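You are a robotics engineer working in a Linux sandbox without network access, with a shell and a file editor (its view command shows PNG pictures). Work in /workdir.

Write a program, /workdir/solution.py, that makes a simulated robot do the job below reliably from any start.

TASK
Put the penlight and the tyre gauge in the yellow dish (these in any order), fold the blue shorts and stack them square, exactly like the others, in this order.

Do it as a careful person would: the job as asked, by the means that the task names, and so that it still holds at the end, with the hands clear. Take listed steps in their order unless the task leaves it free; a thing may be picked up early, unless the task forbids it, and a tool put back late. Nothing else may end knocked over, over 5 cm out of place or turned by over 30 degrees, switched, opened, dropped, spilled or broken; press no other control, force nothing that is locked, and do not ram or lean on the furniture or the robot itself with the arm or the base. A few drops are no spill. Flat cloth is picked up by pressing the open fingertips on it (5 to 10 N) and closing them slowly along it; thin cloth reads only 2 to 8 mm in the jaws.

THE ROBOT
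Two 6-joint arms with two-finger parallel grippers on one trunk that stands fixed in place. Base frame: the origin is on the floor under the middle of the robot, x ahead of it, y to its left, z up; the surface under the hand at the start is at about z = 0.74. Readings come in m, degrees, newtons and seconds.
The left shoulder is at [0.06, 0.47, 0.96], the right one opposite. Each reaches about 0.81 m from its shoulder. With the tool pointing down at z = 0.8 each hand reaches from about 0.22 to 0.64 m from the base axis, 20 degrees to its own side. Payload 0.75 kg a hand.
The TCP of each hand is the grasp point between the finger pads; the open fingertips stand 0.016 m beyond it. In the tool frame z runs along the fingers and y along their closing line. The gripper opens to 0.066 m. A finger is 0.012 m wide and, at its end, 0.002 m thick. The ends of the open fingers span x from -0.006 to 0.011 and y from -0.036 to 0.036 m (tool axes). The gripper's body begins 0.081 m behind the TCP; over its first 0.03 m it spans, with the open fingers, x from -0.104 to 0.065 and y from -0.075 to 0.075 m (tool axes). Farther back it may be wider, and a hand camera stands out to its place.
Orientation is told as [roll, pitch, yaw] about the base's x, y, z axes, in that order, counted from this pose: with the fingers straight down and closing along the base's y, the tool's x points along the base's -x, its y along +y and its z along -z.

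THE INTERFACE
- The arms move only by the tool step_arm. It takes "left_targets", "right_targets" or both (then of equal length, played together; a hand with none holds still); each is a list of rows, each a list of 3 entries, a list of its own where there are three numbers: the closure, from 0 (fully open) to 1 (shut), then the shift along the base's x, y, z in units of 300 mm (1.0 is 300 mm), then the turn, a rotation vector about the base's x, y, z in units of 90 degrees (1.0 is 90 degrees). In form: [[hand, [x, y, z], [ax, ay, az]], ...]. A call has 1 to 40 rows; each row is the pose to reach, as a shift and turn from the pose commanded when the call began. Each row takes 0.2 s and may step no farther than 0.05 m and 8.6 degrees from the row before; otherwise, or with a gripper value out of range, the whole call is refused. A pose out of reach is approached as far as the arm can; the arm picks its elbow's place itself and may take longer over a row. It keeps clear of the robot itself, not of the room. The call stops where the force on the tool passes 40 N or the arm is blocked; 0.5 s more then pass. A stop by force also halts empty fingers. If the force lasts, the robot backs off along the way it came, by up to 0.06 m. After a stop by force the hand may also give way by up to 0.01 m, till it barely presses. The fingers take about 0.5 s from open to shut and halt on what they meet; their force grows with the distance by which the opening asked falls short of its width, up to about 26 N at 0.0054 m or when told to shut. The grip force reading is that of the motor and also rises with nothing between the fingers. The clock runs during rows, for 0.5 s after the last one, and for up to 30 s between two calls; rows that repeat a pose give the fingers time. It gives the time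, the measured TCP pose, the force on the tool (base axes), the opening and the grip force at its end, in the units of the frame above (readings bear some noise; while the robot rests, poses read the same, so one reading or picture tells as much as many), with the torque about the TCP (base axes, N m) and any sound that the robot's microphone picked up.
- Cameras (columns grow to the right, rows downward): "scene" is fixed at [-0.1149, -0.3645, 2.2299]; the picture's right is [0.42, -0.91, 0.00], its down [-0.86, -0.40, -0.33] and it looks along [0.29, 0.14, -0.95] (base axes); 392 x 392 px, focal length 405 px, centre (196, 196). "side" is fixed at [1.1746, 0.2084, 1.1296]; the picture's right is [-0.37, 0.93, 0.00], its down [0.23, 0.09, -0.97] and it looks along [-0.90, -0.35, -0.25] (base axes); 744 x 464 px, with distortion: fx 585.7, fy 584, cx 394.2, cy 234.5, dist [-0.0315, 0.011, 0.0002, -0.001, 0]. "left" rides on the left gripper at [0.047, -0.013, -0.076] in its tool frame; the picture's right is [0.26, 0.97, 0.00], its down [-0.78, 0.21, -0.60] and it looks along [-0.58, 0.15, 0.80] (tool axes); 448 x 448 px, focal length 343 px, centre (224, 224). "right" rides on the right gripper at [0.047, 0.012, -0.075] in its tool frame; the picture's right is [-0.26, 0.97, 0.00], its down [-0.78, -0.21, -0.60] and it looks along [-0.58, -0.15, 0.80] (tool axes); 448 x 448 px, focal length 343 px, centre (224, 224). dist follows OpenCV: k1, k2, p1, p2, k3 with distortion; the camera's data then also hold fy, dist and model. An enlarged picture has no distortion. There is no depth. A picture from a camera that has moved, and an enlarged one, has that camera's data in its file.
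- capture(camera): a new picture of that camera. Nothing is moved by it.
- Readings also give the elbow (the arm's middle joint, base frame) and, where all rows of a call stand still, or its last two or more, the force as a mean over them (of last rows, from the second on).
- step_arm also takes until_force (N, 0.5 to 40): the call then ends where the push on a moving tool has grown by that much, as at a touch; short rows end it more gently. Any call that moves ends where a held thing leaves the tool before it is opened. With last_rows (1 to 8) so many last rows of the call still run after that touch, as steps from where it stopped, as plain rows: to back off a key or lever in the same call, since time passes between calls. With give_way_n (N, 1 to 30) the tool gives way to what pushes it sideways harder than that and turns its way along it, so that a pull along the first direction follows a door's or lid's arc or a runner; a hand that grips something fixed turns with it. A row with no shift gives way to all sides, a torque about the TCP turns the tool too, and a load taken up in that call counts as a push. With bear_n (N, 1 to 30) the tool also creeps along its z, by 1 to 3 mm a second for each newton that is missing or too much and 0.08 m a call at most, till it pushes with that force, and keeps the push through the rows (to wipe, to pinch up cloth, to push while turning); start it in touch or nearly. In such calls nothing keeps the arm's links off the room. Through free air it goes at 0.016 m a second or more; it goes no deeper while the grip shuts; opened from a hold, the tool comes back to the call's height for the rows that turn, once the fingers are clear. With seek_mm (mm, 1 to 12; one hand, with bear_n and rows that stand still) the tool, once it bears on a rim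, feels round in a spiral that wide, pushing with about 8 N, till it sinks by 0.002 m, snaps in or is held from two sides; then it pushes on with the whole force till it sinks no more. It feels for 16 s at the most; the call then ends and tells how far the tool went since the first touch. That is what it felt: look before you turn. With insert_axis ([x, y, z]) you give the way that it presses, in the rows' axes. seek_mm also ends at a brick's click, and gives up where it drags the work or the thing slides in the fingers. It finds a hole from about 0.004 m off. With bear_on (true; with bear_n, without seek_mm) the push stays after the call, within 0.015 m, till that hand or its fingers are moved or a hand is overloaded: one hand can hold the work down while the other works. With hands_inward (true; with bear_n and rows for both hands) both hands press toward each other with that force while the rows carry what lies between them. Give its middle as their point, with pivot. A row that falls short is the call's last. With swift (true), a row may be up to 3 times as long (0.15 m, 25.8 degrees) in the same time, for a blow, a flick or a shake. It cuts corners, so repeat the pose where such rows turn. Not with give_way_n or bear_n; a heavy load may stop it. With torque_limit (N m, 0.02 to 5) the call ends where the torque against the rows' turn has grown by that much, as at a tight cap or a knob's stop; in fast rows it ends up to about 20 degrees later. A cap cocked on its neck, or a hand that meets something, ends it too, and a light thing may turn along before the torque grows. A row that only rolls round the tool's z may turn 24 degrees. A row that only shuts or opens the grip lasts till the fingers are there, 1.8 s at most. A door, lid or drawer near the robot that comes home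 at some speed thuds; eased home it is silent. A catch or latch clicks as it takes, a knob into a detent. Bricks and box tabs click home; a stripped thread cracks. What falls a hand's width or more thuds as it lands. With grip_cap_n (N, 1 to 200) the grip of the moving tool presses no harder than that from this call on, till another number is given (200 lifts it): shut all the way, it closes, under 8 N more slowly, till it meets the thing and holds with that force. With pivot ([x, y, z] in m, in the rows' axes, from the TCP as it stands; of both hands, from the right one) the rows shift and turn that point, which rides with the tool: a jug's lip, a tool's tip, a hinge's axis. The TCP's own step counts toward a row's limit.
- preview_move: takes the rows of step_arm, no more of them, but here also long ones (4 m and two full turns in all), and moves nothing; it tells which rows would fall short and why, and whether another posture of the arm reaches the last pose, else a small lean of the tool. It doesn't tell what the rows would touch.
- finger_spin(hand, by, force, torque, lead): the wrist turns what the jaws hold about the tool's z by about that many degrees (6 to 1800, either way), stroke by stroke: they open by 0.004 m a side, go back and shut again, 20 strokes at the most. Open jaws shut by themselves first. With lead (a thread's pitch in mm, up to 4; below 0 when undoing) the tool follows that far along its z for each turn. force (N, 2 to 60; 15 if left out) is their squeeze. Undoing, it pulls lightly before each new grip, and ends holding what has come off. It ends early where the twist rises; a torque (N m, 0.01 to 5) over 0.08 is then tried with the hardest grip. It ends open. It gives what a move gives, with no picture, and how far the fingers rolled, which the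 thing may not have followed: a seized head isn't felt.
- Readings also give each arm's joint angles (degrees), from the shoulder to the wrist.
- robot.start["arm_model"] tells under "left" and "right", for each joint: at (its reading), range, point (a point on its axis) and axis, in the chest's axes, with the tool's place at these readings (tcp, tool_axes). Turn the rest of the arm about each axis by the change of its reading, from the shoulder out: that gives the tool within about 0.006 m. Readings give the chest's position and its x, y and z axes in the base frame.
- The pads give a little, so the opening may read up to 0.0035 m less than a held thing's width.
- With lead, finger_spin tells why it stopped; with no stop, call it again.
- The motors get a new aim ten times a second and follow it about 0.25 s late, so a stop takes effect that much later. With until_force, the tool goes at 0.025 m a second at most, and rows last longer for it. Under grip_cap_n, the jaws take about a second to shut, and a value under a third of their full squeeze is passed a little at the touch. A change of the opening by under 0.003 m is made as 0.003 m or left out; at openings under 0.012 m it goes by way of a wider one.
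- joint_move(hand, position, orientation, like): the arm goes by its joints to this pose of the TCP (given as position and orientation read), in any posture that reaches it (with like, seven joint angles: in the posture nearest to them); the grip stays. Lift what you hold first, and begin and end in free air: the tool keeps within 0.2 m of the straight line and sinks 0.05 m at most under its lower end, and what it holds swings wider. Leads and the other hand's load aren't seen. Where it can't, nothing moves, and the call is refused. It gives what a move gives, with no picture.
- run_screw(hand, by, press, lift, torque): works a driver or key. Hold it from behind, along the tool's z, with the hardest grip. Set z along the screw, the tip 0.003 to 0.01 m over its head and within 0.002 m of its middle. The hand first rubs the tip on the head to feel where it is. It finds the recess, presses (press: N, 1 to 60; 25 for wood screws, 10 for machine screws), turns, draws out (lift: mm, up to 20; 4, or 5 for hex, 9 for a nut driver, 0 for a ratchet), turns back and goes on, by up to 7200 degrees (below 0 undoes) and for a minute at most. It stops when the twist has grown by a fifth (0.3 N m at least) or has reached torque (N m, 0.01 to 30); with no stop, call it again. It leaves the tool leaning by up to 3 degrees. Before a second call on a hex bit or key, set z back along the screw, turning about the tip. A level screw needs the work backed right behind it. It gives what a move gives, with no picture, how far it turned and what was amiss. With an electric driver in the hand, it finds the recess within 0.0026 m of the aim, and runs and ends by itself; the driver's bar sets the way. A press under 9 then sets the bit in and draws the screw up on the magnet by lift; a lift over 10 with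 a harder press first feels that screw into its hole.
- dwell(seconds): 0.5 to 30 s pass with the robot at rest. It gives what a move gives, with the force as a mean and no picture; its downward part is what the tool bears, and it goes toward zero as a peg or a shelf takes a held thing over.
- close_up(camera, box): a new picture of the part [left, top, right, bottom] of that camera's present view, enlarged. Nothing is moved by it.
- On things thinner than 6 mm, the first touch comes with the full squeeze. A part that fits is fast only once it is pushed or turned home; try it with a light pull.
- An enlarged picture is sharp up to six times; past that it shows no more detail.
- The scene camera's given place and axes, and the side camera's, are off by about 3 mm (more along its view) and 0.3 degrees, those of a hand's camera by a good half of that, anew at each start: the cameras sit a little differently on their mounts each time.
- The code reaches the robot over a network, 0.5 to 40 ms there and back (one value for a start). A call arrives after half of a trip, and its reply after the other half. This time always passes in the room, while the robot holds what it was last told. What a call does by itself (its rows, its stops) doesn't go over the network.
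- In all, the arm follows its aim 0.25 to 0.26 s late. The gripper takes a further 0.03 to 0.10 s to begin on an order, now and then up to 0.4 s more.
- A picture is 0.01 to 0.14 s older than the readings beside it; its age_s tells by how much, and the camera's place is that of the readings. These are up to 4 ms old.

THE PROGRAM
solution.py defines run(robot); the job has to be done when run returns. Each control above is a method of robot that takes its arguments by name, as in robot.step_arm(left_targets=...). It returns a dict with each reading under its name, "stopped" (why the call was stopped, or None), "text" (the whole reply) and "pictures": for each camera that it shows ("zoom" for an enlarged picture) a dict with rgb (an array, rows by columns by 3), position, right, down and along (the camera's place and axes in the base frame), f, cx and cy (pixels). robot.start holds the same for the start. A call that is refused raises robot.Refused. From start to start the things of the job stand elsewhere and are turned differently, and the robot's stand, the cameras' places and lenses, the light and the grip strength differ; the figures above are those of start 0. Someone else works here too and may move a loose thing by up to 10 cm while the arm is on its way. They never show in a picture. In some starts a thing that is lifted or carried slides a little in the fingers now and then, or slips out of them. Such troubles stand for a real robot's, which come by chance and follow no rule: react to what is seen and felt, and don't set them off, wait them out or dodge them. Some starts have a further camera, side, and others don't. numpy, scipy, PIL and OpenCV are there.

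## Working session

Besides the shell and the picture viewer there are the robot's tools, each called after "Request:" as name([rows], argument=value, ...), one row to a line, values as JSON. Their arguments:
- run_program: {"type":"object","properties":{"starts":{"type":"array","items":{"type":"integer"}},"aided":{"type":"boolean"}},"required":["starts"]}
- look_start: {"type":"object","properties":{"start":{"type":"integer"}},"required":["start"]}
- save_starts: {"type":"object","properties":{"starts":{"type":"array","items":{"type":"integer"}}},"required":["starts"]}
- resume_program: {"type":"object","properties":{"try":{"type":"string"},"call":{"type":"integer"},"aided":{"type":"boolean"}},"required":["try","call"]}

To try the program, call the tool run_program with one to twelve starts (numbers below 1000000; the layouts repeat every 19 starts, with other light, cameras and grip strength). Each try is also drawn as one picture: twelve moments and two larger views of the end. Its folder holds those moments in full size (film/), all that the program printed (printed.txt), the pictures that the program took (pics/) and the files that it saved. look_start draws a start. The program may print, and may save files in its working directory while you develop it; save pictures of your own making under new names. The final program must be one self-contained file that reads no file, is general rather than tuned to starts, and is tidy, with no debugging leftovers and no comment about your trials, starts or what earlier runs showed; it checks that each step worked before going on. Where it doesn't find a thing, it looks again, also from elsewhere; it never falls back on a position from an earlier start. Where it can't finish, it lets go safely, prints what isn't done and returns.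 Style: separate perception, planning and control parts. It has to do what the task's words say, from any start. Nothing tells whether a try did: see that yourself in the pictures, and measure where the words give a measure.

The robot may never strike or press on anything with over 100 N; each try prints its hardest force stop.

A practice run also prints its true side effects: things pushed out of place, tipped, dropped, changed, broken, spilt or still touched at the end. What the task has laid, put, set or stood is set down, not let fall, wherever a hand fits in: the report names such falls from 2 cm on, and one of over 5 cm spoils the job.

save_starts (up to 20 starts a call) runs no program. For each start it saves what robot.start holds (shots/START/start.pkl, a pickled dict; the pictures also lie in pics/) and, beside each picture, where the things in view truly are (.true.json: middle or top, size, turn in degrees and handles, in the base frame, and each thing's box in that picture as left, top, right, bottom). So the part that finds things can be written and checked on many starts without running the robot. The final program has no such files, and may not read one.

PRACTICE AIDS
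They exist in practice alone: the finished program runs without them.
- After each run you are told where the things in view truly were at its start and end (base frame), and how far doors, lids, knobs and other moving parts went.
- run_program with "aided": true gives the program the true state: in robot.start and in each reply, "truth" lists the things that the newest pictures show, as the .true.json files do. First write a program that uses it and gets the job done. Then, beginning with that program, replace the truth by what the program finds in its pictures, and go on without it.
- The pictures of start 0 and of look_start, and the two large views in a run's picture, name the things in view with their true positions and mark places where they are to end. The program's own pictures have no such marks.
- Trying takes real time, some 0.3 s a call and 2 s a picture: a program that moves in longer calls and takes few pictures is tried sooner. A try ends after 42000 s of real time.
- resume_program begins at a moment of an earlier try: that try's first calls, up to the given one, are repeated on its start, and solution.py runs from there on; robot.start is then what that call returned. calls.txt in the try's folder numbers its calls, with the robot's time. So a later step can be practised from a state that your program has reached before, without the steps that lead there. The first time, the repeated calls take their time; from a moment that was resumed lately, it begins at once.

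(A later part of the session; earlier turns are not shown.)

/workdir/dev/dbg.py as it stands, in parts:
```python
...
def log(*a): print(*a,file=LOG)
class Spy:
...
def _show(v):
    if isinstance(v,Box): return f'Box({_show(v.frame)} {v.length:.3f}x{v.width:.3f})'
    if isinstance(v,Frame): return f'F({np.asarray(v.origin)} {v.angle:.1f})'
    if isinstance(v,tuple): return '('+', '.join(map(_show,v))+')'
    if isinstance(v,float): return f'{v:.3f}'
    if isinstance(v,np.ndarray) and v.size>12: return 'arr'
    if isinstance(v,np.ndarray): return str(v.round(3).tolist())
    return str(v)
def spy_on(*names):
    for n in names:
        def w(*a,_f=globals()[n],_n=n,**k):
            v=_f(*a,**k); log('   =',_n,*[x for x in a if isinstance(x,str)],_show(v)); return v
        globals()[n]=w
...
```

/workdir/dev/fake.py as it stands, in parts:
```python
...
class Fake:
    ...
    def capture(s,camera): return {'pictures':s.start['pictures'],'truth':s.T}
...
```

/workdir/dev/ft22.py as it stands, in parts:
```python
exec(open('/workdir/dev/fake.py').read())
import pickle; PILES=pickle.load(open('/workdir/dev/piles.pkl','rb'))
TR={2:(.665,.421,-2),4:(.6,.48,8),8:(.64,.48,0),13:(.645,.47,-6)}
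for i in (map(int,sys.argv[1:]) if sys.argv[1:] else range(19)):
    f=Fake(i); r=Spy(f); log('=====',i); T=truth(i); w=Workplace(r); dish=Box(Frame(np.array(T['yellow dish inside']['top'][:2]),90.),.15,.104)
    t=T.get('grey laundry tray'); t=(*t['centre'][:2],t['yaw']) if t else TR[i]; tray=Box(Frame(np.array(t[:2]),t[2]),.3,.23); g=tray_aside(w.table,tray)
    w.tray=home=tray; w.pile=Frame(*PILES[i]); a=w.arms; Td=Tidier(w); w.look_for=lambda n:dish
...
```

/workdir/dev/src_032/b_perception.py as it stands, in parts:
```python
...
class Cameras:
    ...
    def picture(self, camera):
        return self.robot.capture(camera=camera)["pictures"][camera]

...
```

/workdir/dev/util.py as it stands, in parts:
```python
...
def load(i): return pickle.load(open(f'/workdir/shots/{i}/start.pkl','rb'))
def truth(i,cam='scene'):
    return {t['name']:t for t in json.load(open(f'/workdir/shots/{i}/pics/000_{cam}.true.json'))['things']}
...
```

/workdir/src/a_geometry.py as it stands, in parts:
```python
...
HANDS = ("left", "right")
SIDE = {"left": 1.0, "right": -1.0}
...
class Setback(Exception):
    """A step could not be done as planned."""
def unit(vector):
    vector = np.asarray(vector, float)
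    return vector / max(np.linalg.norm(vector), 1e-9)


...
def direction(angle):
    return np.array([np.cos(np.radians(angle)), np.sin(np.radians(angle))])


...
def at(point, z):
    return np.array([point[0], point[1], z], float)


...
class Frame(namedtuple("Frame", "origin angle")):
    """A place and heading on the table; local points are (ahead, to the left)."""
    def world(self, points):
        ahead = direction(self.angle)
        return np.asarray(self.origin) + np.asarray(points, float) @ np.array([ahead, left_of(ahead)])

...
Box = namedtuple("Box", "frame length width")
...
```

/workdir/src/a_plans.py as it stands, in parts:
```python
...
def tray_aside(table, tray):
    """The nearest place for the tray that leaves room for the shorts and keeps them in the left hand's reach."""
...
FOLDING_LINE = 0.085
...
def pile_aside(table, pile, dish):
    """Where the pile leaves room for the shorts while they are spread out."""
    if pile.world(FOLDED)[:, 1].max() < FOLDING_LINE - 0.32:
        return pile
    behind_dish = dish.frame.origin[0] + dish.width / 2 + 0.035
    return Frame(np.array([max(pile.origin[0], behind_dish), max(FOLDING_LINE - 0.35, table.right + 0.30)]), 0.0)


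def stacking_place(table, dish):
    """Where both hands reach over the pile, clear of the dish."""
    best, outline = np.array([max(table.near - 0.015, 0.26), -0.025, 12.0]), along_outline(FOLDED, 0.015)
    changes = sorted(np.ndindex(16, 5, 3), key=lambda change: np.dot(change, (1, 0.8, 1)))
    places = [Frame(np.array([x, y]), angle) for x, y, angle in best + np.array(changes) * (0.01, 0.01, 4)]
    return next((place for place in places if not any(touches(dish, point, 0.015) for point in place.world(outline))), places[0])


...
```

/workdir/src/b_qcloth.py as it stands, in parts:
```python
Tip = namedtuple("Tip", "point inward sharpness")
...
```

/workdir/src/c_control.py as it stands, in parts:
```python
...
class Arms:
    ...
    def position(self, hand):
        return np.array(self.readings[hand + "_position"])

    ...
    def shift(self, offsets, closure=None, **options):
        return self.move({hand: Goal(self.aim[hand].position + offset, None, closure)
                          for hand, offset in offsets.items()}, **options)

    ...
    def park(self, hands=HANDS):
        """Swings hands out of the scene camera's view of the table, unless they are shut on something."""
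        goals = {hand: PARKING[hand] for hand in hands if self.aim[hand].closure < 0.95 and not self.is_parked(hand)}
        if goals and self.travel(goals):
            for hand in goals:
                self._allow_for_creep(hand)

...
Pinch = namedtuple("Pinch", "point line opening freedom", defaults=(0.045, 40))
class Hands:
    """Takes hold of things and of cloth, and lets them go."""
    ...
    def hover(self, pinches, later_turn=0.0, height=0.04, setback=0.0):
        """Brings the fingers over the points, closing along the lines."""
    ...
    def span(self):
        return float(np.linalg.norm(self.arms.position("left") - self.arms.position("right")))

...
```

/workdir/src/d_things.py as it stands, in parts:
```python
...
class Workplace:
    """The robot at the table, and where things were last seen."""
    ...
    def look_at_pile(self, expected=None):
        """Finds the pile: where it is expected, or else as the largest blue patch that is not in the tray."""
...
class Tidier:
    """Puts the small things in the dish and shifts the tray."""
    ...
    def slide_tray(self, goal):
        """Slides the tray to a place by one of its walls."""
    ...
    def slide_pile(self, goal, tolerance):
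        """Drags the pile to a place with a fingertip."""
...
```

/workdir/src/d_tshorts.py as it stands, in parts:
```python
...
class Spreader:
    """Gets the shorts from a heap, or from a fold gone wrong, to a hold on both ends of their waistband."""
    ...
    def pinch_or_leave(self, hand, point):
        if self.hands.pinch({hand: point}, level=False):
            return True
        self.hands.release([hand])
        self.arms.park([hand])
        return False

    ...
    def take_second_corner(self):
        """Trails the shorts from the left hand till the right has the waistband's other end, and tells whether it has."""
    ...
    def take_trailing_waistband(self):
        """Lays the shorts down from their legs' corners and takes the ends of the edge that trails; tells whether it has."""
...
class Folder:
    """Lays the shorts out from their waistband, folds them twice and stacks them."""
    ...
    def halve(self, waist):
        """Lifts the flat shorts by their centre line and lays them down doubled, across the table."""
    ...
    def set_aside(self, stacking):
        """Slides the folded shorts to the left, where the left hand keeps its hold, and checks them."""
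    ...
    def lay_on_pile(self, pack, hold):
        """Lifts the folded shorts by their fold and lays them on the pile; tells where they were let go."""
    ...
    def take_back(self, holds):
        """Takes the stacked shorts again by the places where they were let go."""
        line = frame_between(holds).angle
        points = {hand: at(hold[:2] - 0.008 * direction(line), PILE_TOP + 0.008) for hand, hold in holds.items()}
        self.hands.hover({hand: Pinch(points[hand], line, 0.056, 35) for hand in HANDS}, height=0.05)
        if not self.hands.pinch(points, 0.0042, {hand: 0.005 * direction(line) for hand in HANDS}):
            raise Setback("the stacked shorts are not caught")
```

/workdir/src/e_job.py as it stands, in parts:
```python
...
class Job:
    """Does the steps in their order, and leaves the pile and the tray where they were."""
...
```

```bash
cd /workdir && cat src/d_tshorts.py
```

```text
# ----------------------------------------------------------------------------
# The job: the shorts
# ----------------------------------------------------------------------------

WIDE_HOLD = {"left": -20, "right": 20}


class Spreader:
    """Gets the shorts from a heap, or from a fold gone wrong, to a hold on both ends of their waistband."""

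    TWISTS = (15, -55, -100, -25, -130, -75)

    def __init__(self, workplace):
        self.workplace = workplace
        self.arms, self.hands, self.cameras = workplace.arms, workplace.hands, workplace.cameras
        self.near, self.front = workplace.table.near, workplace.table.front

    def take_waistband(self):
        if not self.gather() and touches(self.workplace.tray, self.workplace.find_shorts(), 0.0):
            if any(map(self.take_corner_from_tray, (False, True))) and self.take_second_corner():
                return
        self.take_farthest_corners()
        if not self.take_trailing_waistband():
            raise Setback("the waistband is not found")

    def gather(self):
        """Leaves the cloth in one hand at most, and tells which."""
        arms, hands = self.arms, self.hands
        holding = [hand for hand in HANDS if hands.holds_cloth(hand)]
        if len(holding) == 2:
            self.hand_over("left")
        for hand in HANDS:
            if hand not in holding and not arms.is_parked(hand):
                hands.release([hand])
        arms.park()
        return holding[0] if holding else None

    def hand_over(self, keeper):
        """Lets the cloth hang from one hand, and frees the other where the cloth has little way to swing."""
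        other, span, x = OTHER[keeper], self.hands.span(), self.front + 0.09
        self.arms.carry({**reaching(keeper, (x, 0.09 * SIDE[keeper], TABLE + 0.6), 80),
                         **reaching(other, (x, (0.2 * span + 0.04) * SIDE[other], TABLE + 0.6 - 0.65 * span), 0)})
        self.hands.release([other])
        self.arms.park([other])

    def take_anywhere(self, hand, point, ground):
        point = at(point, ground + 0.007)
        self.hands.hover({hand: Pinch(point, 0.0, 0.045, 90)}, height=0.08)
        if not self.hands.pinch({hand: point}, level=False):
            raise Setback("the shorts are not caught")

    def pick_up(self):
        """Takes the loose shorts near their edge with the hand that reaches them better, and tells which."""
        view, cloth = self.workplace.look_at_shorts(self.workplace.find_shorts(), 0.4)
        points = view.points[view.grown(cloth, -0.025) & (view.points[..., 0] > self.front)]
        hand, point = min(((hand, point) for hand in HANDS for point in points[::20]),
                          key=lambda choice: abs(distance(choice[1], SHOULDER[choice[0]]) - 0.45))
        self.take_anywhere(hand, point, TABLE)
        return hand

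    def raise_clear(self, hand):
        """Lifts the cloth straight up from where the hand holds it, and on till it hangs free."""
        arms = self.arms
        start = arms.position(hand)
        arms.carry({hand: (at(start, max(start[2], TABLE + 0.36)), yaw_of(arms.aim[hand].axes))})
        self.hands.tighten([hand])
        arms.carry(reaching(hand, (0.5, (0.25 if hand == "left" else -0.1), TABLE + 0.65), 60))

    def pinch_tip(self, hand, tip):
        """Pinches a corner that lies on the table; the hand's own camera has a say in where it is."""
        point = at(tip.point + 0.017 * tip.inward, TABLE + 0.004)
        try:
            self.hands.hover({hand: Pinch(point, heading(tip.inward) + 35 * SIDE[hand], 0.045, 40)}, height=0.05)
        except Setback:
            return False
        seen = tip_near(self.cameras.hand_view(hand, tip.point, 0.07, TABLE + 0.009), tip.point) or tip
        return self.pinch_or_leave(hand, point + at(seen.point - tip.point, 0) / 2)

    def pinch_or_leave(self, hand, point):
        if self.hands.pinch({hand: point}, level=False):
            return True
        self.hands.release([hand])
        self.arms.park([hand])
        return False

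    def hangs_by_waist(self):
        """Lifts both pinches, and tells whether they are a waistband's width apart."""
        self.arms.carry({hand: ((0.46, 0.14 * SIDE[hand], TABLE + 0.56), WIDE_HOLD[hand]) for hand in HANDS})
        span = self.hands.stretch(0.38)
        return 0.3 < span < 0.365 and all(map(self.hands.holds_cloth, HANDS))

    # From the end of the waistband that shows in the tray

    def take_corner_from_tray(self, by_hand):
        tray, z = self.workplace.look_at_tray(), TABLE + 0.012
        view = self.cameras.top_view(tray.frame.origin, 0.2, z, 0.0012)
        wall = tray.frame.world([(-0.1, tray.width / 2), (0, tray.width / 2)])
        if by_hand or not view.sample(view.framed, wall).all():
            view = self.workplace.view_by_hand(wall.mean(axis=0), 0.15, z)
        tips = cloth_tips(view, largest_patch(view.coloured("blue")), view.seen, 0.014)
        if not tips:
            return False
        corner = max(tips, key=lambda tip: tray.frame.local(tip.point) @ (-0.35, 1)).point
        inset = 0.026 * unit(tray.frame.world((0.02, 0.01)) - corner)
        self.hands.hover({"left": Pinch(at(corner + inset, z - 0.005), tray.frame.angle + 90, 0.045, 10)}, height=0.05)
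        seen = tip_near(self.cameras.hand_view("left", corner, 0.07, z), corner)
        return seen is not None and self.pinch_or_leave("left", at(seen.point + inset, z - 0.005))

    def take_second_corner(self):
        """Trails the shorts from the left hand till the right has the waistband's other end, and tells whether it has."""
        self.raise_clear("left")
        for count, twist in enumerate(self.TWISTS):
            if not self.hands.holds_cloth("left"):
                break
            self.trail_from_corner(twist, 0.05 if count else 0.075)
            tip = self.second_corner()
            if tip and self.pinch_tip("right", tip):
                if self.hangs_by_waist():
                    return True
                self.gather()
        return False

    def trail_from_corner(self, twist, overshoot):
        """Lets the shorts hang from the left hand and draws them sideways onto the table."""
        x = max(0.34, self.near + 0.05)
        start, end = -leftmost_reach(x, 0.63), leftmost_reach(x + 0.13, 0.685) + overshoot
        self.arms.carry(reaching("left", (x, start, TABLE + 0.63), 85, twist), hold=3)
        self.arms.carry(reaching("left", (x, start + 0.02, TABLE + 0.53), 60, twist),
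                        reaching("left", (x + 0.01, end, TABLE + 0.285), 0, twist))

    def second_corner(self):
        """The waistband's other end, where it lies free beyond the trailing cloth, or None."""
        for lowered in (False, True):
            hand = self.arms.position("left")
            view = self.cameras.top_view(hand[:2] + (0.08, -0.08), 0.2, TABLE + 0.01, 0.0015)
            tips = cloth_tips(view, view.coloured("blue"), view.warmth() > 0.4 * self.workplace.warmth)
            tip, length = likeliest_waist_end(tips, hand, 0.27 if lowered else 0.285)
            if lowered or length < 0.335:
                return tip
            self.arms.shift({"left": -0.03 * UP})

    # From anywhere

    def take_farthest_corners(self):
        """Hands the shorts on by whatever hangs lowest, which leads to the outer corners of both legs."""
        holder = self.gather() or self.pick_up()
        self.raise_clear(holder)
        for count in range(8):
            if not self.hands.holds_cloth(holder):
                break
            tail = self.draw_out_tail(holder)
            if tail and self.pinch_tip(OTHER[holder], tail):
                half = self.hands.span() / 2
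                self.arms.carry(*two_handed(Frame(np.array([self.front + 0.12, 0.0]), 0.0), half, [(0, 0.5)], WIDE_HOLD))
                if self.hands.stretch(0.72) > 0.66 - 0.008 * count and all(map(self.hands.holds_cloth, HANDS)):
                    return
                if all(map(self.hands.holds_cloth, HANDS)):
                    self.hand_over(OTHER[holder])
                holder = self.gather() or holder
        raise Setback("the legs' corners are not found")

    def draw_out_tail(self, holder):
        """Brushes the hanging shorts over the table, ever lower, till their lowest corner trails; gives it or None."""
        x, side = max(0.36, self.near + 0.1), SIDE[holder]
        for height in (0.55, 0.47, 0.39, 0.31):
            start = -side * leftmost_reach(x, 0.585 if height > 0.5 else 0.63)
            self.arms.carry(reaching(holder, (x, start, TABLE + height + 0.18), 100), hold=4)
            self.arms.carry(reaching(holder, (x, 0.3 * side, TABLE + height), 70), step=0.035)
            view = self.cameras.top_view((x, 0.03 * side), 0.23, TABLE + 0.005, 0.0015)
            beneath = self.workplace.on_table(view) & (np.abs(view.points[..., 0] - x) < 0.13)
            tail = farthest_tip(view, self.workplace.beside_pile(view) & beneath, (0.0, -side))
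            if tail and side * tail.point[1] < 0.12 and tail.point[0] > self.front:
                return tail
        return None

    def take_trailing_waistband(self):
        """Lays the shorts down from their legs' corners and takes the ends of the edge that trails; tells whether it has."""
        frame, edge = Frame(np.array([0.0, 0.015]), 0.0), self.front + 0.055
        stations = drawing_out(edge) + [(min(edge + 0.42, room_ahead(frame, 0.25, FAR_REACH)), 0.04)]
        self.hands.lay(two_handed(frame, 0.25, stations, WIDE_HOLD, TABLE + 0.02))
        self.hands.release(HANDS)
        view, cloth = self.workplace.look_at_shorts(frame.world((edge + 0.13, 0)), cell=0.0015)
        ends = nearest_waist_ends([tip for tip in cloth_tips(view, cloth, view.seen) if self.front < tip.point[0] < edge + 0.15])
        return ends and all(self.pinch_tip(hand, ends[hand]) for hand in HANDS) and self.hangs_by_waist()

    # Out of the way

    def take_off_pile(self):
        """Moves the shorts from the pile's top, or from near it, to the left, and keeps hold of them."""
        if self.gather() == "right":
            self.put_down()
        if not self.hands.holds_cloth("left"):
            try:
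                self.take_anywhere("left", self.workplace.find_shorts(), TABLE)
            except Setback:
                self.take_anywhere("left", self.workplace.pile.world((0.09, -0.07)), PILE_TOP)
        self.raise_clear("left")
        self.arms.carry(*(reaching("left", (self.front + 0.16, y, TABLE + height), lean)
                          for y, height, lean in ((0.22, 0.6, 60), (0.3, 0.05, 0))))

    def put_down(self):
        """Lays what is held in the middle of the table, well away from its edge."""
        hand = self.gather()
        if hand:
            self.raise_clear(hand)
            if self.arms.carry(*(reaching(hand, (self.front + ahead, y * SIDE[hand], TABLE + height), lean)
                                 for ahead, y, height, lean in ((0.14, 0.05, 0.6, 80), (0.24, 0.12, 0.05, 0)))):
                self.hands.release([hand])


class Folder:
    """Lays the shorts out from their waistband, folds them twice and stacks them."""

    def __init__(self, workplace):
        self.workplace = workplace
        self.arms, self.hands, self.cameras = workplace.arms, workplace.hands, workplace.cameras
        self.near, self.front = workplace.table.near, workplace.table.front

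    # Folding lengthwise

    def look_at_hems(self):
        view, cloth = self.workplace.look_at_shorts((self.front + 0.2, FOLDING_LINE), z=TABLE + 0.005)
        return view, cloth, inner_hem_corners(view, cloth, Frame(np.array([self.front + 0.05, FOLDING_LINE]), 180.0))

    def lay_flat(self):
        """Draws the shorts out on the table till their legs end side by side; gives the frame between the waistband's ends."""
        frame, half = Frame(np.array([0.0, FOLDING_LINE]), 0.0), self.hands.span() / 2
        for again in range(3):
            stations = outward_lay(self.near + 0.045 + 0.012 * again, room_ahead(frame, half, FAR_REACH + 0.005))
            if again:
                self.arms.carry(*two_handed(frame, half, [(0.55, LENGTH + 0.1)], WIDE_HOLD))
            self.hands.lay(two_handed(frame, half, stations, WIDE_HOLD))
            corners = self.look_at_hems()[2]
            if corners is not None and corners[:, 0].min() > self.near + 0.015 and np.ptp(corners[:, 0]) < 0.035 + 0.01 * again:
                waist = frame_between(self.hands.holds())
                self.hands.release(HANDS)
                return waist
        raise Setback("the shorts do not lie flat")

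    def take_hems(self, corners):
        """Pinches the inner corners of both legs together, first closing the gap between them."""
        hands, trusted = self.hands, 0.06
        for attempt in range(7):
            middle = corners.mean(axis=0)
            skew = np.clip(np.degrees(np.arctan2(corners[0, 0] - corners[1, 0], 0.06)), -30, 30)
            hands.hover({"right": Pinch(at(middle + (0.018, 0), TABLE + 0.004), 90 + skew, FULL_OPENING, 10)}, 90, height=0.06)
            view = self.cameras.hand_view("right", middle, 0.11, TABLE + 0.005)
            seen = inner_hem_corners(view, view.coloured("blue"), Frame(middle, 180.0))
            if seen is not None and distance(seen.mean(axis=0), middle) < trusted:
                corners = seen
            if distance(corners.mean(axis=0), middle) > 0.025:
                continue
            (x, y), gap, trusted = corners.mean(axis=0), corners[1, 1] - corners[0, 1], 0.022
            point = at((max(x + 0.018, self.near + 0.02), y), TABLE + 0.004)
            if gap > (0.022 if attempt < 2 or attempt % 2 else 0.045):
                corners = self.close_gap(corners, point)
            elif hands.pinch({"right": point}, 0.003, lift=0.04):
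                return
            else:
                hands.put_back({"right": point}, {"right": closure_for(0.05)})
        raise Setback("the legs' ends are not caught")

    def close_gap(self, corners, point):
        """Draws the legs' ends together, or one of them if the fingers do not span the gap; tells where they should be now."""
        arms, hands = self.arms, self.hands
        gap = corners[1, 1] - corners[0, 1]
        one_sided = gap > 0.05
        point = point - (0, one_sided * (gap - 0.042) / 2, 0)
        opening = max(FULL_OPENING + 0.008 - gap, 0.025)
        hands.press({"right": point}, level=True)
        arms.set_closure(["right"], closure_for(opening))
        arms.settle({"right": hands.tool_place("right", point) + 0.04 * UP}, 0.02)
        return corners + np.outer((1, one_sided - 1), (0, (FULL_OPENING - opening) / 2))

    def take_centre_line(self, waist):
        """Pinches the flat shorts in the waistband's middle, lifts any pleat out of them and pinches the legs' ends."""
        view, cloth, corners = self.look_at_hems()
        if corners is None:
            raise Setback("the shorts do not lie flat")
        ahead, edge = direction(waist.angle), edge_point(view, cloth, waist, (-0.08, 0), 0, 0.12)
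        inset = max(0.03, 1.25 * (distance(edge, SHOULDER["left"]) - 0.7))
        point = at(edge - inset * ahead, TABLE + 0.004)
        self.hands.hover({"left": Pinch(point, waist.angle + 90, 0.045, 20)}, 90, height=0.06)
        if not self.hands.pinch({"left": point}, 0.0038, {"left": -0.01 * ahead}):
            raise Setback("the waistband's middle is not caught")
        pleat = max(LENGTH - 0.02 - distance(edge, corners.mean(axis=0)), 0.0)
        self.arms.carry({"left": (point + (0.04 + 0.9 * pleat) * UP, yaw_of(self.arms.aim["left"].axes))}, step=0.03)
        self.take_hems(corners)

    def halve(self, waist):
        """Lifts the flat shorts by their centre line and lays them down doubled, across the table."""
        arms, hands = self.arms, self.hands
        self.take_centre_line(waist)
        yaws = {hand: wrapped(yaw_of(arms.aim[hand].axes) + 90) for hand in HANDS}
        lay = Frame(np.array([max(self.near + 0.035, 0.275), 0.0]), 0.0)
        arms.carry(*(two_handed(Frame(np.array([x, FOLDING_LINE - 0.02]), angle), half, [(0, height)], yaws)[0]
                     for x, angle, half, height in ((0.43, -70, 0.16, 0.27), (0.45, -35, 0.18, 0.33), (0.5, 0, 0.19, 0.37))))
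        half = hands.stretch(0.45) / 2
        hands.lay(two_handed(lay, half, inward_lay(0.285, min(0.455, room_ahead(lay, half, 0.745))), yaws))
        hands.release(HANDS)

    # Folding across

    def take_cross_fold(self):
        """Pinches all layers of the halved shorts at both ends of the second fold."""
        view, cloth = self.workplace.look_at_shorts((self.front + 0.13, 0.0))
        strip, misfit = measure_strip(view, cloth)
        if misfit > 0.014:
            raise Setback("the shorts are not halved neatly")
        along, slant = cross_fold({along: strip_edge(view, cloth, strip, along, 1) for along in (0.36, 0.4, 0.44)})
        points = {}
        for hand, inset in (("left", 0.026), ("right", 0.043)):
            across = strip_edge(view, cloth, strip, along, -SIDE[hand]) + SIDE[hand] * inset
            points[hand] = at(strip.world((along + slant * (across - 0.135), across)), TABLE + 0.007)
        line = frame_between(points).angle
        self.hands.hover({hand: Pinch(points[hand], line, FULL_OPENING, 60) for hand in HANDS}, -90, height=0.05)
        deeper = {hand: -0.012 * SIDE[hand] * left_of(direction(line)) for hand in HANDS}
        if not self.hands.pinch(points, 0.004, deeper, lift=0.06, force=18.0, tug=True):
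            raise Setback("the cross fold is not caught")

    def held_line(self):
        """The frame between the hands, half their distance, and their yaws in that frame."""
        frame = frame_between(self.hands.holds())
        return frame, self.hands.span() / 2, {hand: yaw_of(self.arms.aim[hand].axes) - frame.angle for hand in HANDS}

    def fold_across(self):
        """Lifts the halved shorts by the cross fold and lays them down doubled, without letting go."""
        self.take_cross_fold()
        held, half, yaws = self.held_line()
        self.arms.carry(*(two_handed(Frame(held.origin + (ahead, 0), angle), half, [(0, height)], yaws)[0]
                          for ahead, angle, height in ((0, 90, 0.2), (0.015, 75, 0.31), (0.045, 45, 0.33), (0.09, 0, 0.34))))
        half = self.hands.stretch(0.26) / 2
        lay = Frame(np.array([self.front + 0.04, 0.02]), 0.0)
        self.hands.lay(two_handed(lay, half, doubled_lay(min(0.435, room_ahead(lay, half, 0.745))), yaws))

    def set_aside(self, stacking):
        """Slides the folded shorts to the left, where the left hand keeps its hold, and checks them."""
        _, half, yaws = self.held_line()
        aside = waiting_place(self.workplace.table, stacking, half)
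        self.arms.carry(*two_handed(aside, half, [(0, self.arms.aim["right"].position[2] - TABLE), (0, 0.03)], yaws), step=0.03)
        hold = self.hands.fingertips("right")
        self.hands.release(["right"])
        return self.check_pack(aside, hold)

    def check_pack(self, aside, hold):
        """The rectangle round the folded shorts, and where the right hand can take them again."""
        view, cloth = self.workplace.look_at_shorts(aside.world((0.1, 0)), 0.26, TABLE + 0.015, 0.0015)
        arm = (view.warmth() < 0.4 * self.workplace.warmth) & ~view.coloured("blue") & self.workplace.on_table(view)
        pack, misfit = measure_pack(view, cloth, view.grown(view.grown(arm, -0.004), 0.006), aside.angle)
        if misfit > 0.012 or not (0.25 < pack.length < 0.305 and 0.275 < pack.width < 0.335):
            raise Setback("the shorts are not folded neatly")
        edge = edge_point(view, cloth, pack.frame, pack.frame.local(hold) + (0.03, 0), 180)
        return pack, edge + 0.016 * direction(pack.frame.angle)

    # Stacking

    def lay_on_pile(self, pack, hold):
        """Lifts the folded shorts by their fold and lays them on the pile; tells where they were let go."""
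        arms, hands, pile = self.arms, self.hands, self.workplace.pile
        ahead, point = direction(pack.frame.angle), at(hold, TABLE + 0.008)
        left = hands.fingertips("left")
        hands.hover({"right": Pinch(point, pack.frame.angle, 0.056, 35)}, height=0.05)
        if not hands.pinch({"right": point}, 0.0042, {"right": 0.005 * ahead}):
            raise Setback("the folded shorts are not caught")
        goals = {hand: pile.world(STACK.frame.world(pack.frame.local(place) + (0.005, 0)))
                 for hand, place in (("left", left), ("right", hold + 0.01 * ahead))}
        lay = frame_between(goals)
        held, half, yaws = self.held_line()
        arms.carry(*two_handed(held, half, [(0.02, 0.1), (0.05, 0.25), (0.05, 0.34)], yaws))
        arms.carry(*two_handed(lay, half, [(0.15, 0.37)], yaws))
        half = hands.stretch(0.26) / 2 - 0.002
        lay = Frame(Frame(goals["left"], lay.angle).world((0, -half)), lay.angle)
        room = room_ahead(lay, half, 0.745)
        places = two_handed(lay, half, [(min(ahead, room), height) for ahead, height in PILE_LAY], yaws, PILE_TOP + 0.006)
        hands.lay(places)
        arms.settle({hand: place[0] for hand, place in places[-1].items()}, 0.005)
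        holds = hands.holds()
        hands.release(HANDS)
        return holds

    def lies_square(self):
        """Whether the pile has grown no longer or wider than the shorts may be off its edges."""
        self.arms.park()
        stack = measure_stack(self.cameras.top_view(self.workplace.pile.world(PILE_MIDDLE), 0.27, PILE_TOP + 0.006, 0.0015))
        return stack.length < STACK.width + 0.014 and stack.width < STACK.length + 0.024

    def take_back(self, holds):
        """Takes the stacked shorts again by the places where they were let go."""
        line = frame_between(holds).angle
        points = {hand: at(hold[:2] - 0.008 * direction(line), PILE_TOP + 0.008) for hand, hold in holds.items()}
        self.hands.hover({hand: Pinch(points[hand], line, 0.056, 35) for hand in HANDS}, height=0.05)
        if not self.hands.pinch(points, 0.0042, {hand: 0.005 * direction(line) for hand in HANDS}):
            raise Setback("the stacked shorts are not caught")
```

```bash
cd /workdir && cat dev/fake.py dev/wrap.py dev/mk.sh dev/final.sh dev/ed.py
```

```text
# kinematic stand-in for the robot: checks that solution.py's rows are legal and reachable
import sys,copy,json,os
sys.path.insert(0,'/workdir/dev'); from util import load,truth,pic
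os.makedirs('/tmp/fk',exist_ok=True); os.chdir('/tmp/fk')
exec(open('/workdir/solution.py').read())
class Fake:
    class Refused(Exception): pass
    def __init__(s,i):
        s.start=load(i); s.T=list({**truth(i,'side'),**truth(i)}.values()); s.start['truth']=s.T; s.r=dict(s.start); s.t=0
        s.c={h:(np.array(s.r[h+'_position']),Rotation.from_euler('xyz',s.r[h+'_orientation'],degrees=True).as_matrix()@DOWN) for h in HANDS}
    def step_arm(s,**k):
        c0=dict(s.c); n=len(k.get('left_targets') or k['right_targets']); assert n<=40; worst={}
        for i in range(n):
            for h in HANDS:
                if h+'_targets' not in k: continue
                g,d,w=k[h+'_targets'][i]; p=c0[h][0]+0.3*np.array(d); R=Rotation.from_rotvec(np.array(w)*np.pi/2).as_matrix()@c0[h][1]
                assert np.linalg.norm(p-s.c[h][0])<0.0501 and angle_between(R,s.c[h][1])<8.6
                s.c[h]=(p,R); worst[h]=min(worst.get(h,99),float(posture(h,p,R).slack))
                s.r[h+'_opening']=max(0.005,0.066*(1-g)); s.r[h+'_grip_force']=25.; s.r[h+'_position']=p; s.r[h+'_orientation']=Rotation.from_matrix(R@DOWN).as_euler('xyz',degrees=True); s.r[h+'_contact_force']=[0,-10*SIDE[h],12]
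            worst['gap']=min(worst.get('gap',99),1000*float(clearance(s.c['left'][0],s.c['left'][1][None],s.c['right'][0],s.c['right'][1][None])[0,0]))
        s.t+=0.2*n+0.5; bad={a:round(b) for a,b in worst.items() if b<0}
        return {**s.r,'clock':s.t,'stopped':None,'text':f'BAD {bad}' if bad else 'clock'}
    def capture(s,camera): return {'pictures':s.start['pictures'],'truth':s.T}
    def close_up(s,**k): return {'pictures':{'zoom':s.start['pictures']['scene']},'truth':s.T}
    def put(s,A,B,C,D,N):
        t=next(t for t in s.T if t['name']=='blue shorts'); t['own_corners']=[list(x) for x in (A,B,C,D)]; t['neck']=list(N)
    def parked(s):
        for h in HANDS: s.c[h]=(np.array([0.24,0.45*SIDE[h],1.0]),tool_axes(0.)); s.r[h+'_position']=s.c[h][0]; s.r[h+'_orientation']=[0,0,0]; s.start[h+'_position']=s.c[h][0]
        return s

def run(robot):
    import traceback
    try: main(Spy(robot))
    except Exception as e:
        log(traceback.format_exc()); print('ERR',repr(e)[:100])
#!/bin/bash
cd /workdir; cat src/a_geometry.py src/a_plans.py src/b_*.py src/c_control.py src/d_*.py src/e_job.py dev/dbg.py dev/ids.py dev/$1 dev/wrap.py > solution.py; python3 -m py_compile solution.py
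#!/bin/bash
cd /workdir; cat src/a_geometry.py src/a_plans.py src/b_*.py src/c_control.py src/d_*.py src/e_job.py > solution.py; python3 -m py_compile solution.py
def sub(path,a,b,cnt=1):
    path='/workdir/src/'+path; s=open(path).read(); assert a in s,(path,a[:60]); open(path,'w').write(s.replace(a,b) if cnt==0 else s.replace(a,b,cnt))
def between(path,a,b,new):
    path='/workdir/src/'+path; s=open(path).read(); i=s.index(a); j=s.index(b,i+1) if b else len(s); open(path,'w').write(s[:i]+new+s[j:])
```

```bash
cd /workdir && cat dev/dbg.py dev/ids.py; cat dev/stages.py; cat dev/lg.sh; ls runs | tail -15
```

```text
import time,pickle
np.set_printoptions(precision=3,suppress=True,linewidth=200)
LOG=open('log.txt','w',buffering=1); T0=time.time()
def log(*a): print(*a,file=LOG)
class Spy:
    "robot wrapper that keeps the truth"
    def __init__(s,r): s._r=r; s.start=r.start; s.Refused=r.Refused; s.truth={}; s.keep(r.start); s.n=0; s.last=None
    def keep(s,r):
        for t in sorted(r.get('truth') or [],key=lambda t:t.get('centre',[0,0,0])[2]): s.truth[t['name']]=t
    def __getattr__(s,n):
        def f(**k):
            r=getattr(s._r,n)(**k); s.n+=1
            if n in('capture','close_up'):
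                s.keep(r); t=next((t for t in r.get('truth') or [] if t['name']=='blue shorts'),None)
                log(f'#{s.n} {n} {k.get("camera")}',*(('cloth',np.array(t['own_corners']).round(3).tolist(),'neck',t['neck'],'open',t['lies_open'],'top',t['top_z']) if t and k.get('camera') in('scene',) and t['own_corners']!=s.last else ())); s.last=t['own_corners'] if t and k.get('camera')=='scene' else s.last
            return r
        return f
    def cloth(s):
        t=s.truth['blue shorts']; return (*np.array(t['own_corners']),np.array(t['neck']))
_play=Arms._play
def play(s,rows,options):
    import sys
    ok=_play(s,rows,options); f=sys._getframe(1); names=[]
    while f and len(names)<2:
        if f.f_code.co_name not in('<genexpr>','move','shift','carry','set_closure','play','travel','settle'): names.append(f.f_code.co_name)
        f=f.f_back
    o=f"#{s.robot.n} [{s.readings['clock']:.1f} rt{time.time()-T0:.0f}] {'<'.join(names)}"
    for h in rows[0]: o+=f" | {h[0]} {s.position(h)} e{np.round((s.position(h)-rows[-1][h].position)*1000).astype(int)} F{np.round(s.force(h)).astype(int)} o{s.opening(h)} g{s.grip_force(h):.0f} y{yaw_of(s.axes(h)):.0f} t{np.degrees(np.arccos(min(1,-s.axes(h)[2,2]))):.0f}"
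    log(o)
    if not ok:
        for h in rows[0]: log('    joints',h,s.readings.get(h+'_joint angles') or s.readings.get(h+'_joint_angles'))
    for l in s.readings['text'].split('\n'):
        if not l.startswith(('clock','left_','right_','chest','left joints','right joints','stops so far')): log('    >>',l.replace('out of reach, approached as far as the arm can','OOR')[:130])
    return ok
Arms._play=play
def cover(p,P,r=0.04):
    v=TopView(p,P,r,P[2]); return v.coloured('blue')[np.linalg.norm(v.points-P[:2],axis=-1)<r].mean()

def _show(v):
    if isinstance(v,Box): return f'Box({_show(v.frame)} {v.length:.3f}x{v.width:.3f})'
    if isinstance(v,Frame): return f'F({np.asarray(v.origin)} {v.angle:.1f})'
    if isinstance(v,tuple): return '('+', '.join(map(_show,v))+')'
    if isinstance(v,float): return f'{v:.3f}'
    if isinstance(v,np.ndarray) and v.size>12: return 'arr'
    if isinstance(v,np.ndarray): return str(v.round(3).tolist())
    return str(v)
def spy_on(*names):
    for n in names:
        def w(*a,_f=globals()[n],_n=n,**k):
            v=_f(*a,**k); log('   =',_n,*[x for x in a if isinstance(x,str)],_show(v)); return v
        globals()[n]=w
spy_on('find_thing','refind_dish','find_tray')
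IDS={405.3: 0, 307.9: 1, 344.2: 2, 273.0: 3, 291.2: 4, 346.9: 5, 303.9: 6, 283.8: 7, 267.1: 8, 300.0: 9, 302.7: 10, 312.3: 11, 274.3: 12, 330.0: 13, 273.8: 14, 272.1: 15, 279.9: 16, 412.6: 17, 278.9: 18}
# stages.py RUN size stage... : top views of the scene zooms that belong to given stages, one row per start
exec(open('/workdir/dev/lib.py').read())
def pics_of(d):
    "(call number, camera, file) for each picture that the program took"
    L=open(d+'/log.txt').read().split('\n'); fs=[f for f in sorted(glob.glob(d+'/pics/*.png')) if not os.path.basename(f).startswith('000')]
    out=[]; stage='start'; last=''
    for i,l in enumerate(L):
        if l.startswith('STAGE'): stage=l.split()[1]
        m=re.match(r'#(\d+) (capture|close_up) (\w+)',l)
        if m: out.append(dict(n=int(m[1]),cam='zoom' if m[2]=='close_up' else m[3],stage=stage,file=fs[len(out)],after=last,next=L[i+1],line=l))
        m=re.match(r'#\d+ \[[^\]]*\] (\S+)',l)
        if m: last=m[1]
    return out
def runs(r): return [d for x in r.split(',') for d in sorted(glob.glob(f'/workdir/runs/{x}' if 'start' in x else f'/workdir/runs/{x}*'))]
def zoom_view(p,half=None,z=TABLE+0.005,cell=0.002):
    c=p['position']+(lambda d:d*(z-p['position'][2])/d[2])(p['along']+(p['rgb'].shape[1]/2-p['cx'])/p['f']*p['right']+(p['rgb'].shape[0]/2-p['cy'])/p['f']*p['down'])
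    return TopView(p,c[:2],half or 0.33,z,cell)
if __name__=='__main__':
    S=int(sys.argv[2]); ncol=int(sys.argv[3]); ims=[]
    for d in runs(sys.argv[1]):
        P=pics_of(d); row=[]
        for spec in sys.argv[4:]:
            st,cam,k=spec.split(':'); sel=[q for q in P if q['stage']==st and q['cam']==cam]
            try: q=sel[int(k)]
            except IndexError: row.append(np.zeros((S,S,3),np.uint8)); continue
            p=pic(q['file']); t=f"{d.split('start')[1]} {st} #{q['n']}"
            if cam=='zoom': row.append(show(zoom_view(p),txt=t,size=S))
            else:
                i=cv2.resize(p['rgb'],(S,S),interpolation=cv2.INTER_AREA); i=np.clip(i*(245/max(np.percentile(i,98),120)),0,255).astype(np.uint8); cv2.putText(i,t,(2,12),0,0.42,(255,0,0),1); row.append(i)
        if any(r.any() for r in row): ims+=row
    save(grid(ims,ncol),'a')
#!/bin/bash
# lg.sh RUN_startS from to [width]
sed -n "/$2/,/$3/p" /workdir/runs/$1/log.txt | sed 's/ rt[0-9]*//; s/\[ */[/g; s/  */ /g; s/0\.\([0-9]\)/.\1/g; s/^\(#[0-9]*\) \[[0-9.]*\]/\1/; s/ *\]/]/g' | cut -c1-${4:-200}
031_start127
031_start130
031_start132
032_start133
032_start134
032_start135
032_start137
032_start138
032_start140
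032_start141
032_start142
032_start144
032_start145
032_start146
032_start151
```

```bash
cd /workdir && cat > dev/e23.py <<'EOF'
spy_on('tip_near','inner_hem_corners','measure_strip','cross_fold','measure_pack','measure_stack','plan_drag','plan_push','likeliest_waist_end','stacking_place','farthest_tip','nearest_waist_ends')
def mark(cls,name,before=None,after=None):
    f=getattr(cls,name)
    def w(s,*a,**k):
        if before: log('STAGE',before)
        v=f(s,*a,**k)
        if after: log('STAGE',after,_show(v) if isinstance(v,(bool,np.bool_)) else '')
        return v
    setattr(cls,name,w)
mark(Job,'fold_and_stack','room'); mark(Spreader,'take_waistband','corner','hung'); mark(Spreader,'take_farthest_corners','chain','legs'); mark(Spreader,'take_trailing_waistband','trail')
mark(Folder,'lay_flat','lay'); mark(Folder,'take_centre_line','flat','line')
mark(Folder,'halve',None,'halved'); mark(Folder,'check_pack','packed'); mark(Folder,'lay_on_pile','fetched','stacked'); mark(Job,'return_pile','push','pushed')
mark(Spreader,'take_off_pile','off'); mark(Folder,'take_back','back'); mark(Spreader,'put_down','down'); mark(Job,'check_dish','end')
_att=Job.attempt
def attempt(s,step):
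    def st():
        try: step()
        except (ValueError,IndexError):
            import traceback; log(traceback.format_exc()); raise
    v=_att(s,st)
    if v: log('SETBACK',v)
    return v
Job.attempt=attempt
_lo=Folder.lies_square
def lo(s):
    v=_lo(s)
    if 'side' in s.arms.robot.start['pictures']: s.cameras.picture('side')
    return v
Folder.lies_square=lo
_lp=Workplace.look_at_pile
def lp(s,*a):
    v=_lp(s,*a); log('   = pile',_show(v)); return v
Workplace.look_at_pile=lp
_st=Hands.stretch
def stretch(s,longest,pull=7.5):
    v=_st(s,longest,pull); log('   = span',longest,round(v,3))
    if longest in (0.38,0.72): s.arms.robot.capture(camera='scene')
    return v
Hands.stretch=stretch
main=run
EOF
cat > dev/ft23.py <<'EOF'
exec(open('/workdir/dev/fake.py').read())
import pickle; PILES=pickle.load(open('/workdir/dev/piles.pkl','rb'))
TR={2:(.665,.421,-2),4:(.6,.48,8),8:(.64,.48,0),13:(.645,.47,-6)}
for i in (map(int,sys.argv[1:]) if sys.argv[1:] else range(19)):
    f=Fake(i); r=Spy(f); log('=====',i); T=truth(i); w=Workplace(r); dish=Box(Frame(np.array(T['yellow dish inside']['top'][:2]),90.),.15,.104)
    t=T.get('grey laundry tray'); t=(*t['centre'][:2],t['yaw']) if t else TR[i]; tray=Box(Frame(np.array(t[:2]),t[2]),.3,.23); g=tray_aside(w.table,tray)
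    w.tray=home=tray; w.pile=Frame(*PILES[i]); a=w.arms; Td=Tidier(w); w.look_for=lambda n:dish
    def las(*x,**k): a.park(); return None,None
    w.look_at_shorts=las
    seq=iter([tray,tray._replace(frame=g)]); w.look_at_tray=lambda:next(seq); tray=tray._replace(frame=g)
    def lp(goal=None): a.park(); w.pile=goal or w.pile
    w.look_at_pile=lp; tip_near=lambda v,p:Tip(p,None,1); line=FOLDING_LINE; pa=pile_aside(w.table,w.pile,dish); E=[]; times={}
    def go(name,fn):
        log('STAGE',name); t0=f.t
        try: return fn()
        except Exception as ex:
            import traceback; E.append(name+':'+repr(ex)+str([l.name for l in traceback.extract_tb(ex.__traceback__)][2:5]))
        finally: times[name]=round(f.t-t0)
    go('room',lambda:(Td.slide_tray(g),Td.slide_pile(pa,0.03))); F=Folder(w); SP=Spreader(w)
    class V:
        def coloured(s,c): return None
    w.cameras.hand_view=lambda *x,**k:V()
    def corner():
        p=at(tray.frame.world((-0.04,0.085)),0.747); w.hands.hover({'left':Pinch(p,t[2]+90,0.045,10)},height=0.05); assert SP.pinch_or_leave('left',p)
    go('corner',corner)
    SP.second_corner=lambda:Tip(a.position('left')[:2]+(0.115,-0.075),direction(160),1)
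    spans={0.38:iter([0.25,0.335,0.335,0.335,0.335]),0.72:iter([0.47,0.63,0.675,0.5,0.675])}
    def stretch(l,p=0):
        v=next(spans[l]) if l in spans else {0.45:0.41,0.26:0.205}.get(l)
        if v:
            ap=unit(a.position('left')-a.position('right')); d=(v-w.hands.span())/2; a.shift({h:d*SIDE[h]*ap for h in HANDS})
        return v
    w.hands.stretch=stretch
    def sec(): assert SP.take_second_corner()
    go('spread',sec)
    gaps=iter([None,.06,.06,.06,.04,.01,.01,.01,.01,.01,.01,.01,.01,.01,.01])
    def ih(v,c,g):
        x=next(gaps)
        return x and np.array([(F.near+.045,line-.028-x/2),(F.near+.045,line-.028+x/2)])
    inner_hem_corners=ih
    waist=go('flat',F.lay_flat)
    edge_point=lambda v,c,fr,*x:fr.world((0.005,0))
    go('halve',lambda:F.halve(waist))
    x0=max(F.near+0.035,0.275)-0.03
    measure_strip=lambda v,c:(Frame(np.array([x0,0.235]),-90.),0.); strip_edge=lambda v,c,s,al,side:0. if side<0 else 0.245+0.1*(al-0.16)
    def cp(aside,hold):
        a.park(); fr=Frame(aside.world((0.105,-0.02)),aside.angle); return Box(fr,.28,.305),hold[:2]+(-0.012,0)
    F.check_pack=cp; S=stacking_place(w.table,dish)
    go('across',F.fold_across); x=go('aside',lambda:F.set_aside(S)); go('fetch',lambda:Td.slide_pile(S,0.02))
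    if x: H=go('stack',lambda:F.lay_on_pile(*x))
    a.park(); go('back',lambda:F.take_back(H)); x=go('aside',lambda:F.set_aside(S)); H=go('stack',lambda:F.lay_on_pile(*x)); a.park()
    def nf(): a.park(); raise Setback('x')
    w.find_shorts=nf
    go('off',SP.take_off_pile); go('room2',lambda:(w.look_at_pile(),Td.slide_pile(pa,0.03)))
    w.beside_pile=lambda v:True; w.on_table=lambda v:True
    ys=iter([None,0.2,0.0,-0.05,0.1,None,None,0.05,-0.1,0.0,0,0,0])
    def ft(v,c,way):
        y=next(ys); return None if y is None else Tip(np.array([max(0.36,F.near+0.1),-way[1]*y]),-np.array(way),1.)
    farthest_tip=ft
    go('chain',SP.take_farthest_corners)
    cloth_tips=lambda *x:[Tip(np.array([F.front+0.06,0.015+0.17*s]),unit((0.7,-0.7*s)),.7) for s in (1,-1)]
    def las2(*x,**k):
        a.park(); v=V(); v.seen=None; return v,None
    w.look_at_shorts=las2
    def tw(): assert SP.take_trailing_waistband()
    go('trailing',tw); waist=go('flat2',F.lay_flat); go('halve2',lambda:F.halve(waist)); go('across2',F.fold_across)
    go('chain2',SP.take_farthest_corners)
    go('down',SP.put_down); a.park()
    seq=iter([tray,home]); go('tray',lambda:Td.slide_tray(home.frame)); a.park()
    print(i,round(f.t),np.array(w.table).round(2),E,times if i==0 else '',flush=True)
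EOF
dev/mk.sh e23.py && time python3 dev/ft23.py 0 2 4; grep -B1 -E 'BAD' /tmp/fk/log.txt | cut -c1-220 | head -60
```

```text
0 661 [ 0.24  0.47 -0.93  0.26] [] {'room': 12, 'corner': 4, 'spread': 50, 'flat': 22, 'halve': 66, 'across': 32, 'aside': 11, 'fetch': 18, 'stack': 27, 'back': 14, 'off': 17, 'room2': 16, 'chain': 88, 'trailing': 33, 'flat2': 10, 'halve2': 48, 'across2': 33, 'chain2': 69, 'down': 16, 'tray': 12}
2 660 [ 0.33  0.77 -0.56  0.36] [] 
4 659 [ 0.28  0.71 -0.72  0.31] [] 
#28 [47.2 rt0] withdraw<release | r [ 0.337 -0.105  1.254] e[0 0 0] F[ 0 10 12] o0.045 g25 y52 t20
    >> BAD {'right': -9}
#29 [52.3 rt1] park<hand_over | r [ 0.11 -0.73  1.  ] e[0 0 0] F[ 0 10 12] o0.045 g25 y-45 t0
    >> BAD {'right': -1}
--
#261 [560.6 rt9] withdraw<release | r [ 0.339 -0.103  1.281] e[0 0 0] F[ 0 10 12] o0.045 g25 y53 t25
    >> BAD {'right': -13}
#262 [565.7 rt9] park<hand_over | r [ 0.11 -0.73  1.  ] e[0 0 0] F[ 0 10 12] o0.045 g25 y-45 t0
    >> BAD {'right': -6}
--
#28 [46.4 rt10] withdraw<release | r [ 0.427 -0.111  1.249] e[0 0 0] F[ 0 10 12] o0.045 g25 y44 t30
    >> BAD {'right': -9}
#29 [51.3 rt10] park<hand_over | r [ 0.11 -0.73  1.  ] e[0 0 0] F[ 0 10 12] o0.045 g25 y-45 t0
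    >> BAD {'right': -1}
--
#178 [378.3 rt15] withdraw<release | l [0.448 0.134 1.115] e[0 0 0] F[  0 -10  12] o0.045 g25 y-41 t0
    >> BAD {'left': -10}
#179 [383.0 rt15] park<hand_over | l [0.11 0.73 1.  ] e[0 0 0] F[  0 -10  12] o0.045 g25 y45 t0
    >> BAD {'left': -2}
--
#205 [432.3 rt16] draw_out_tail<take_farthest_corners | l [0.433 0.019 1.47 ] e[0 0 0] F[  0 -10  12] o0.005 g25 y-50 t110
    >> BAD {'left': 0}
--
#271 [574.4 rt18] withdraw<release | r [ 0.429 -0.114  1.273] e[0 0 0] F[ 0 10 12] o0.045 g25 y45 t40
    >> BAD {'right': -2}
--
#283 [598.9 rt18] stretch<take_farthest_corners | l [0.478 0.25  1.24 ] e[0 0 0] F[  0 -10  12] o0.005 g25 y-20 t25 | r [ 0.478 -0.25   1.24 ] e[0 0 0] F[ 0 10 12] o0.005 g25 y20 t25
    >> BAD {'right': -1}
--
#286 [602.6 rt18] withdraw<release | l [0.448 0.14  1.095] e[0 0 0] F[  0 -10  12] o0.045 g25 y-40 t0
    >> BAD {'left': -3}
--
#28 [45.4 rt19] withdraw<release | r [ 0.382 -0.108  1.252] e[0 0 0] F[ 0 10 12] o0.045 g25 y48 t25
    >> BAD {'right': -8}
#29 [50.3 rt19] park<hand_over | r [ 0.11 -0.73  1.  ] e[0 0 0] F[ 0 10 12] o0.045 g25 y-45 t0
    >> BAD {'right': -1}
--
#268 [573.6 rt27] withdraw<release | r [ 0.379 -0.102  1.279] e[0 0 0] F[ 0 10 12] o0.045 g25 y49 t30
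    >> BAD {'right': -11}
#269 [578.7 rt27] park<hand_over | r [ 0.11 -0.73  1.  ] e[0 0 0] F[ 0 10 12] o0.045 g25 y-45 t0
    >> BAD {'right': -4}
--
#280 [598.1 rt27] stretch<take_farthest_corners | l [0.43 0.25 1.24] e[0 0 0] F[  0 -10  12] o0.005 g25 y-20 t15 | r [ 0.43 -0.25  1.24] e[0 0 0] F[ 0 10 12] o0.005 g25 y20 t15
    >> BAD {'left': -2, 'right': -2}
real	0m28.877s
user	0m27.413s
sys	0m0.600s
```

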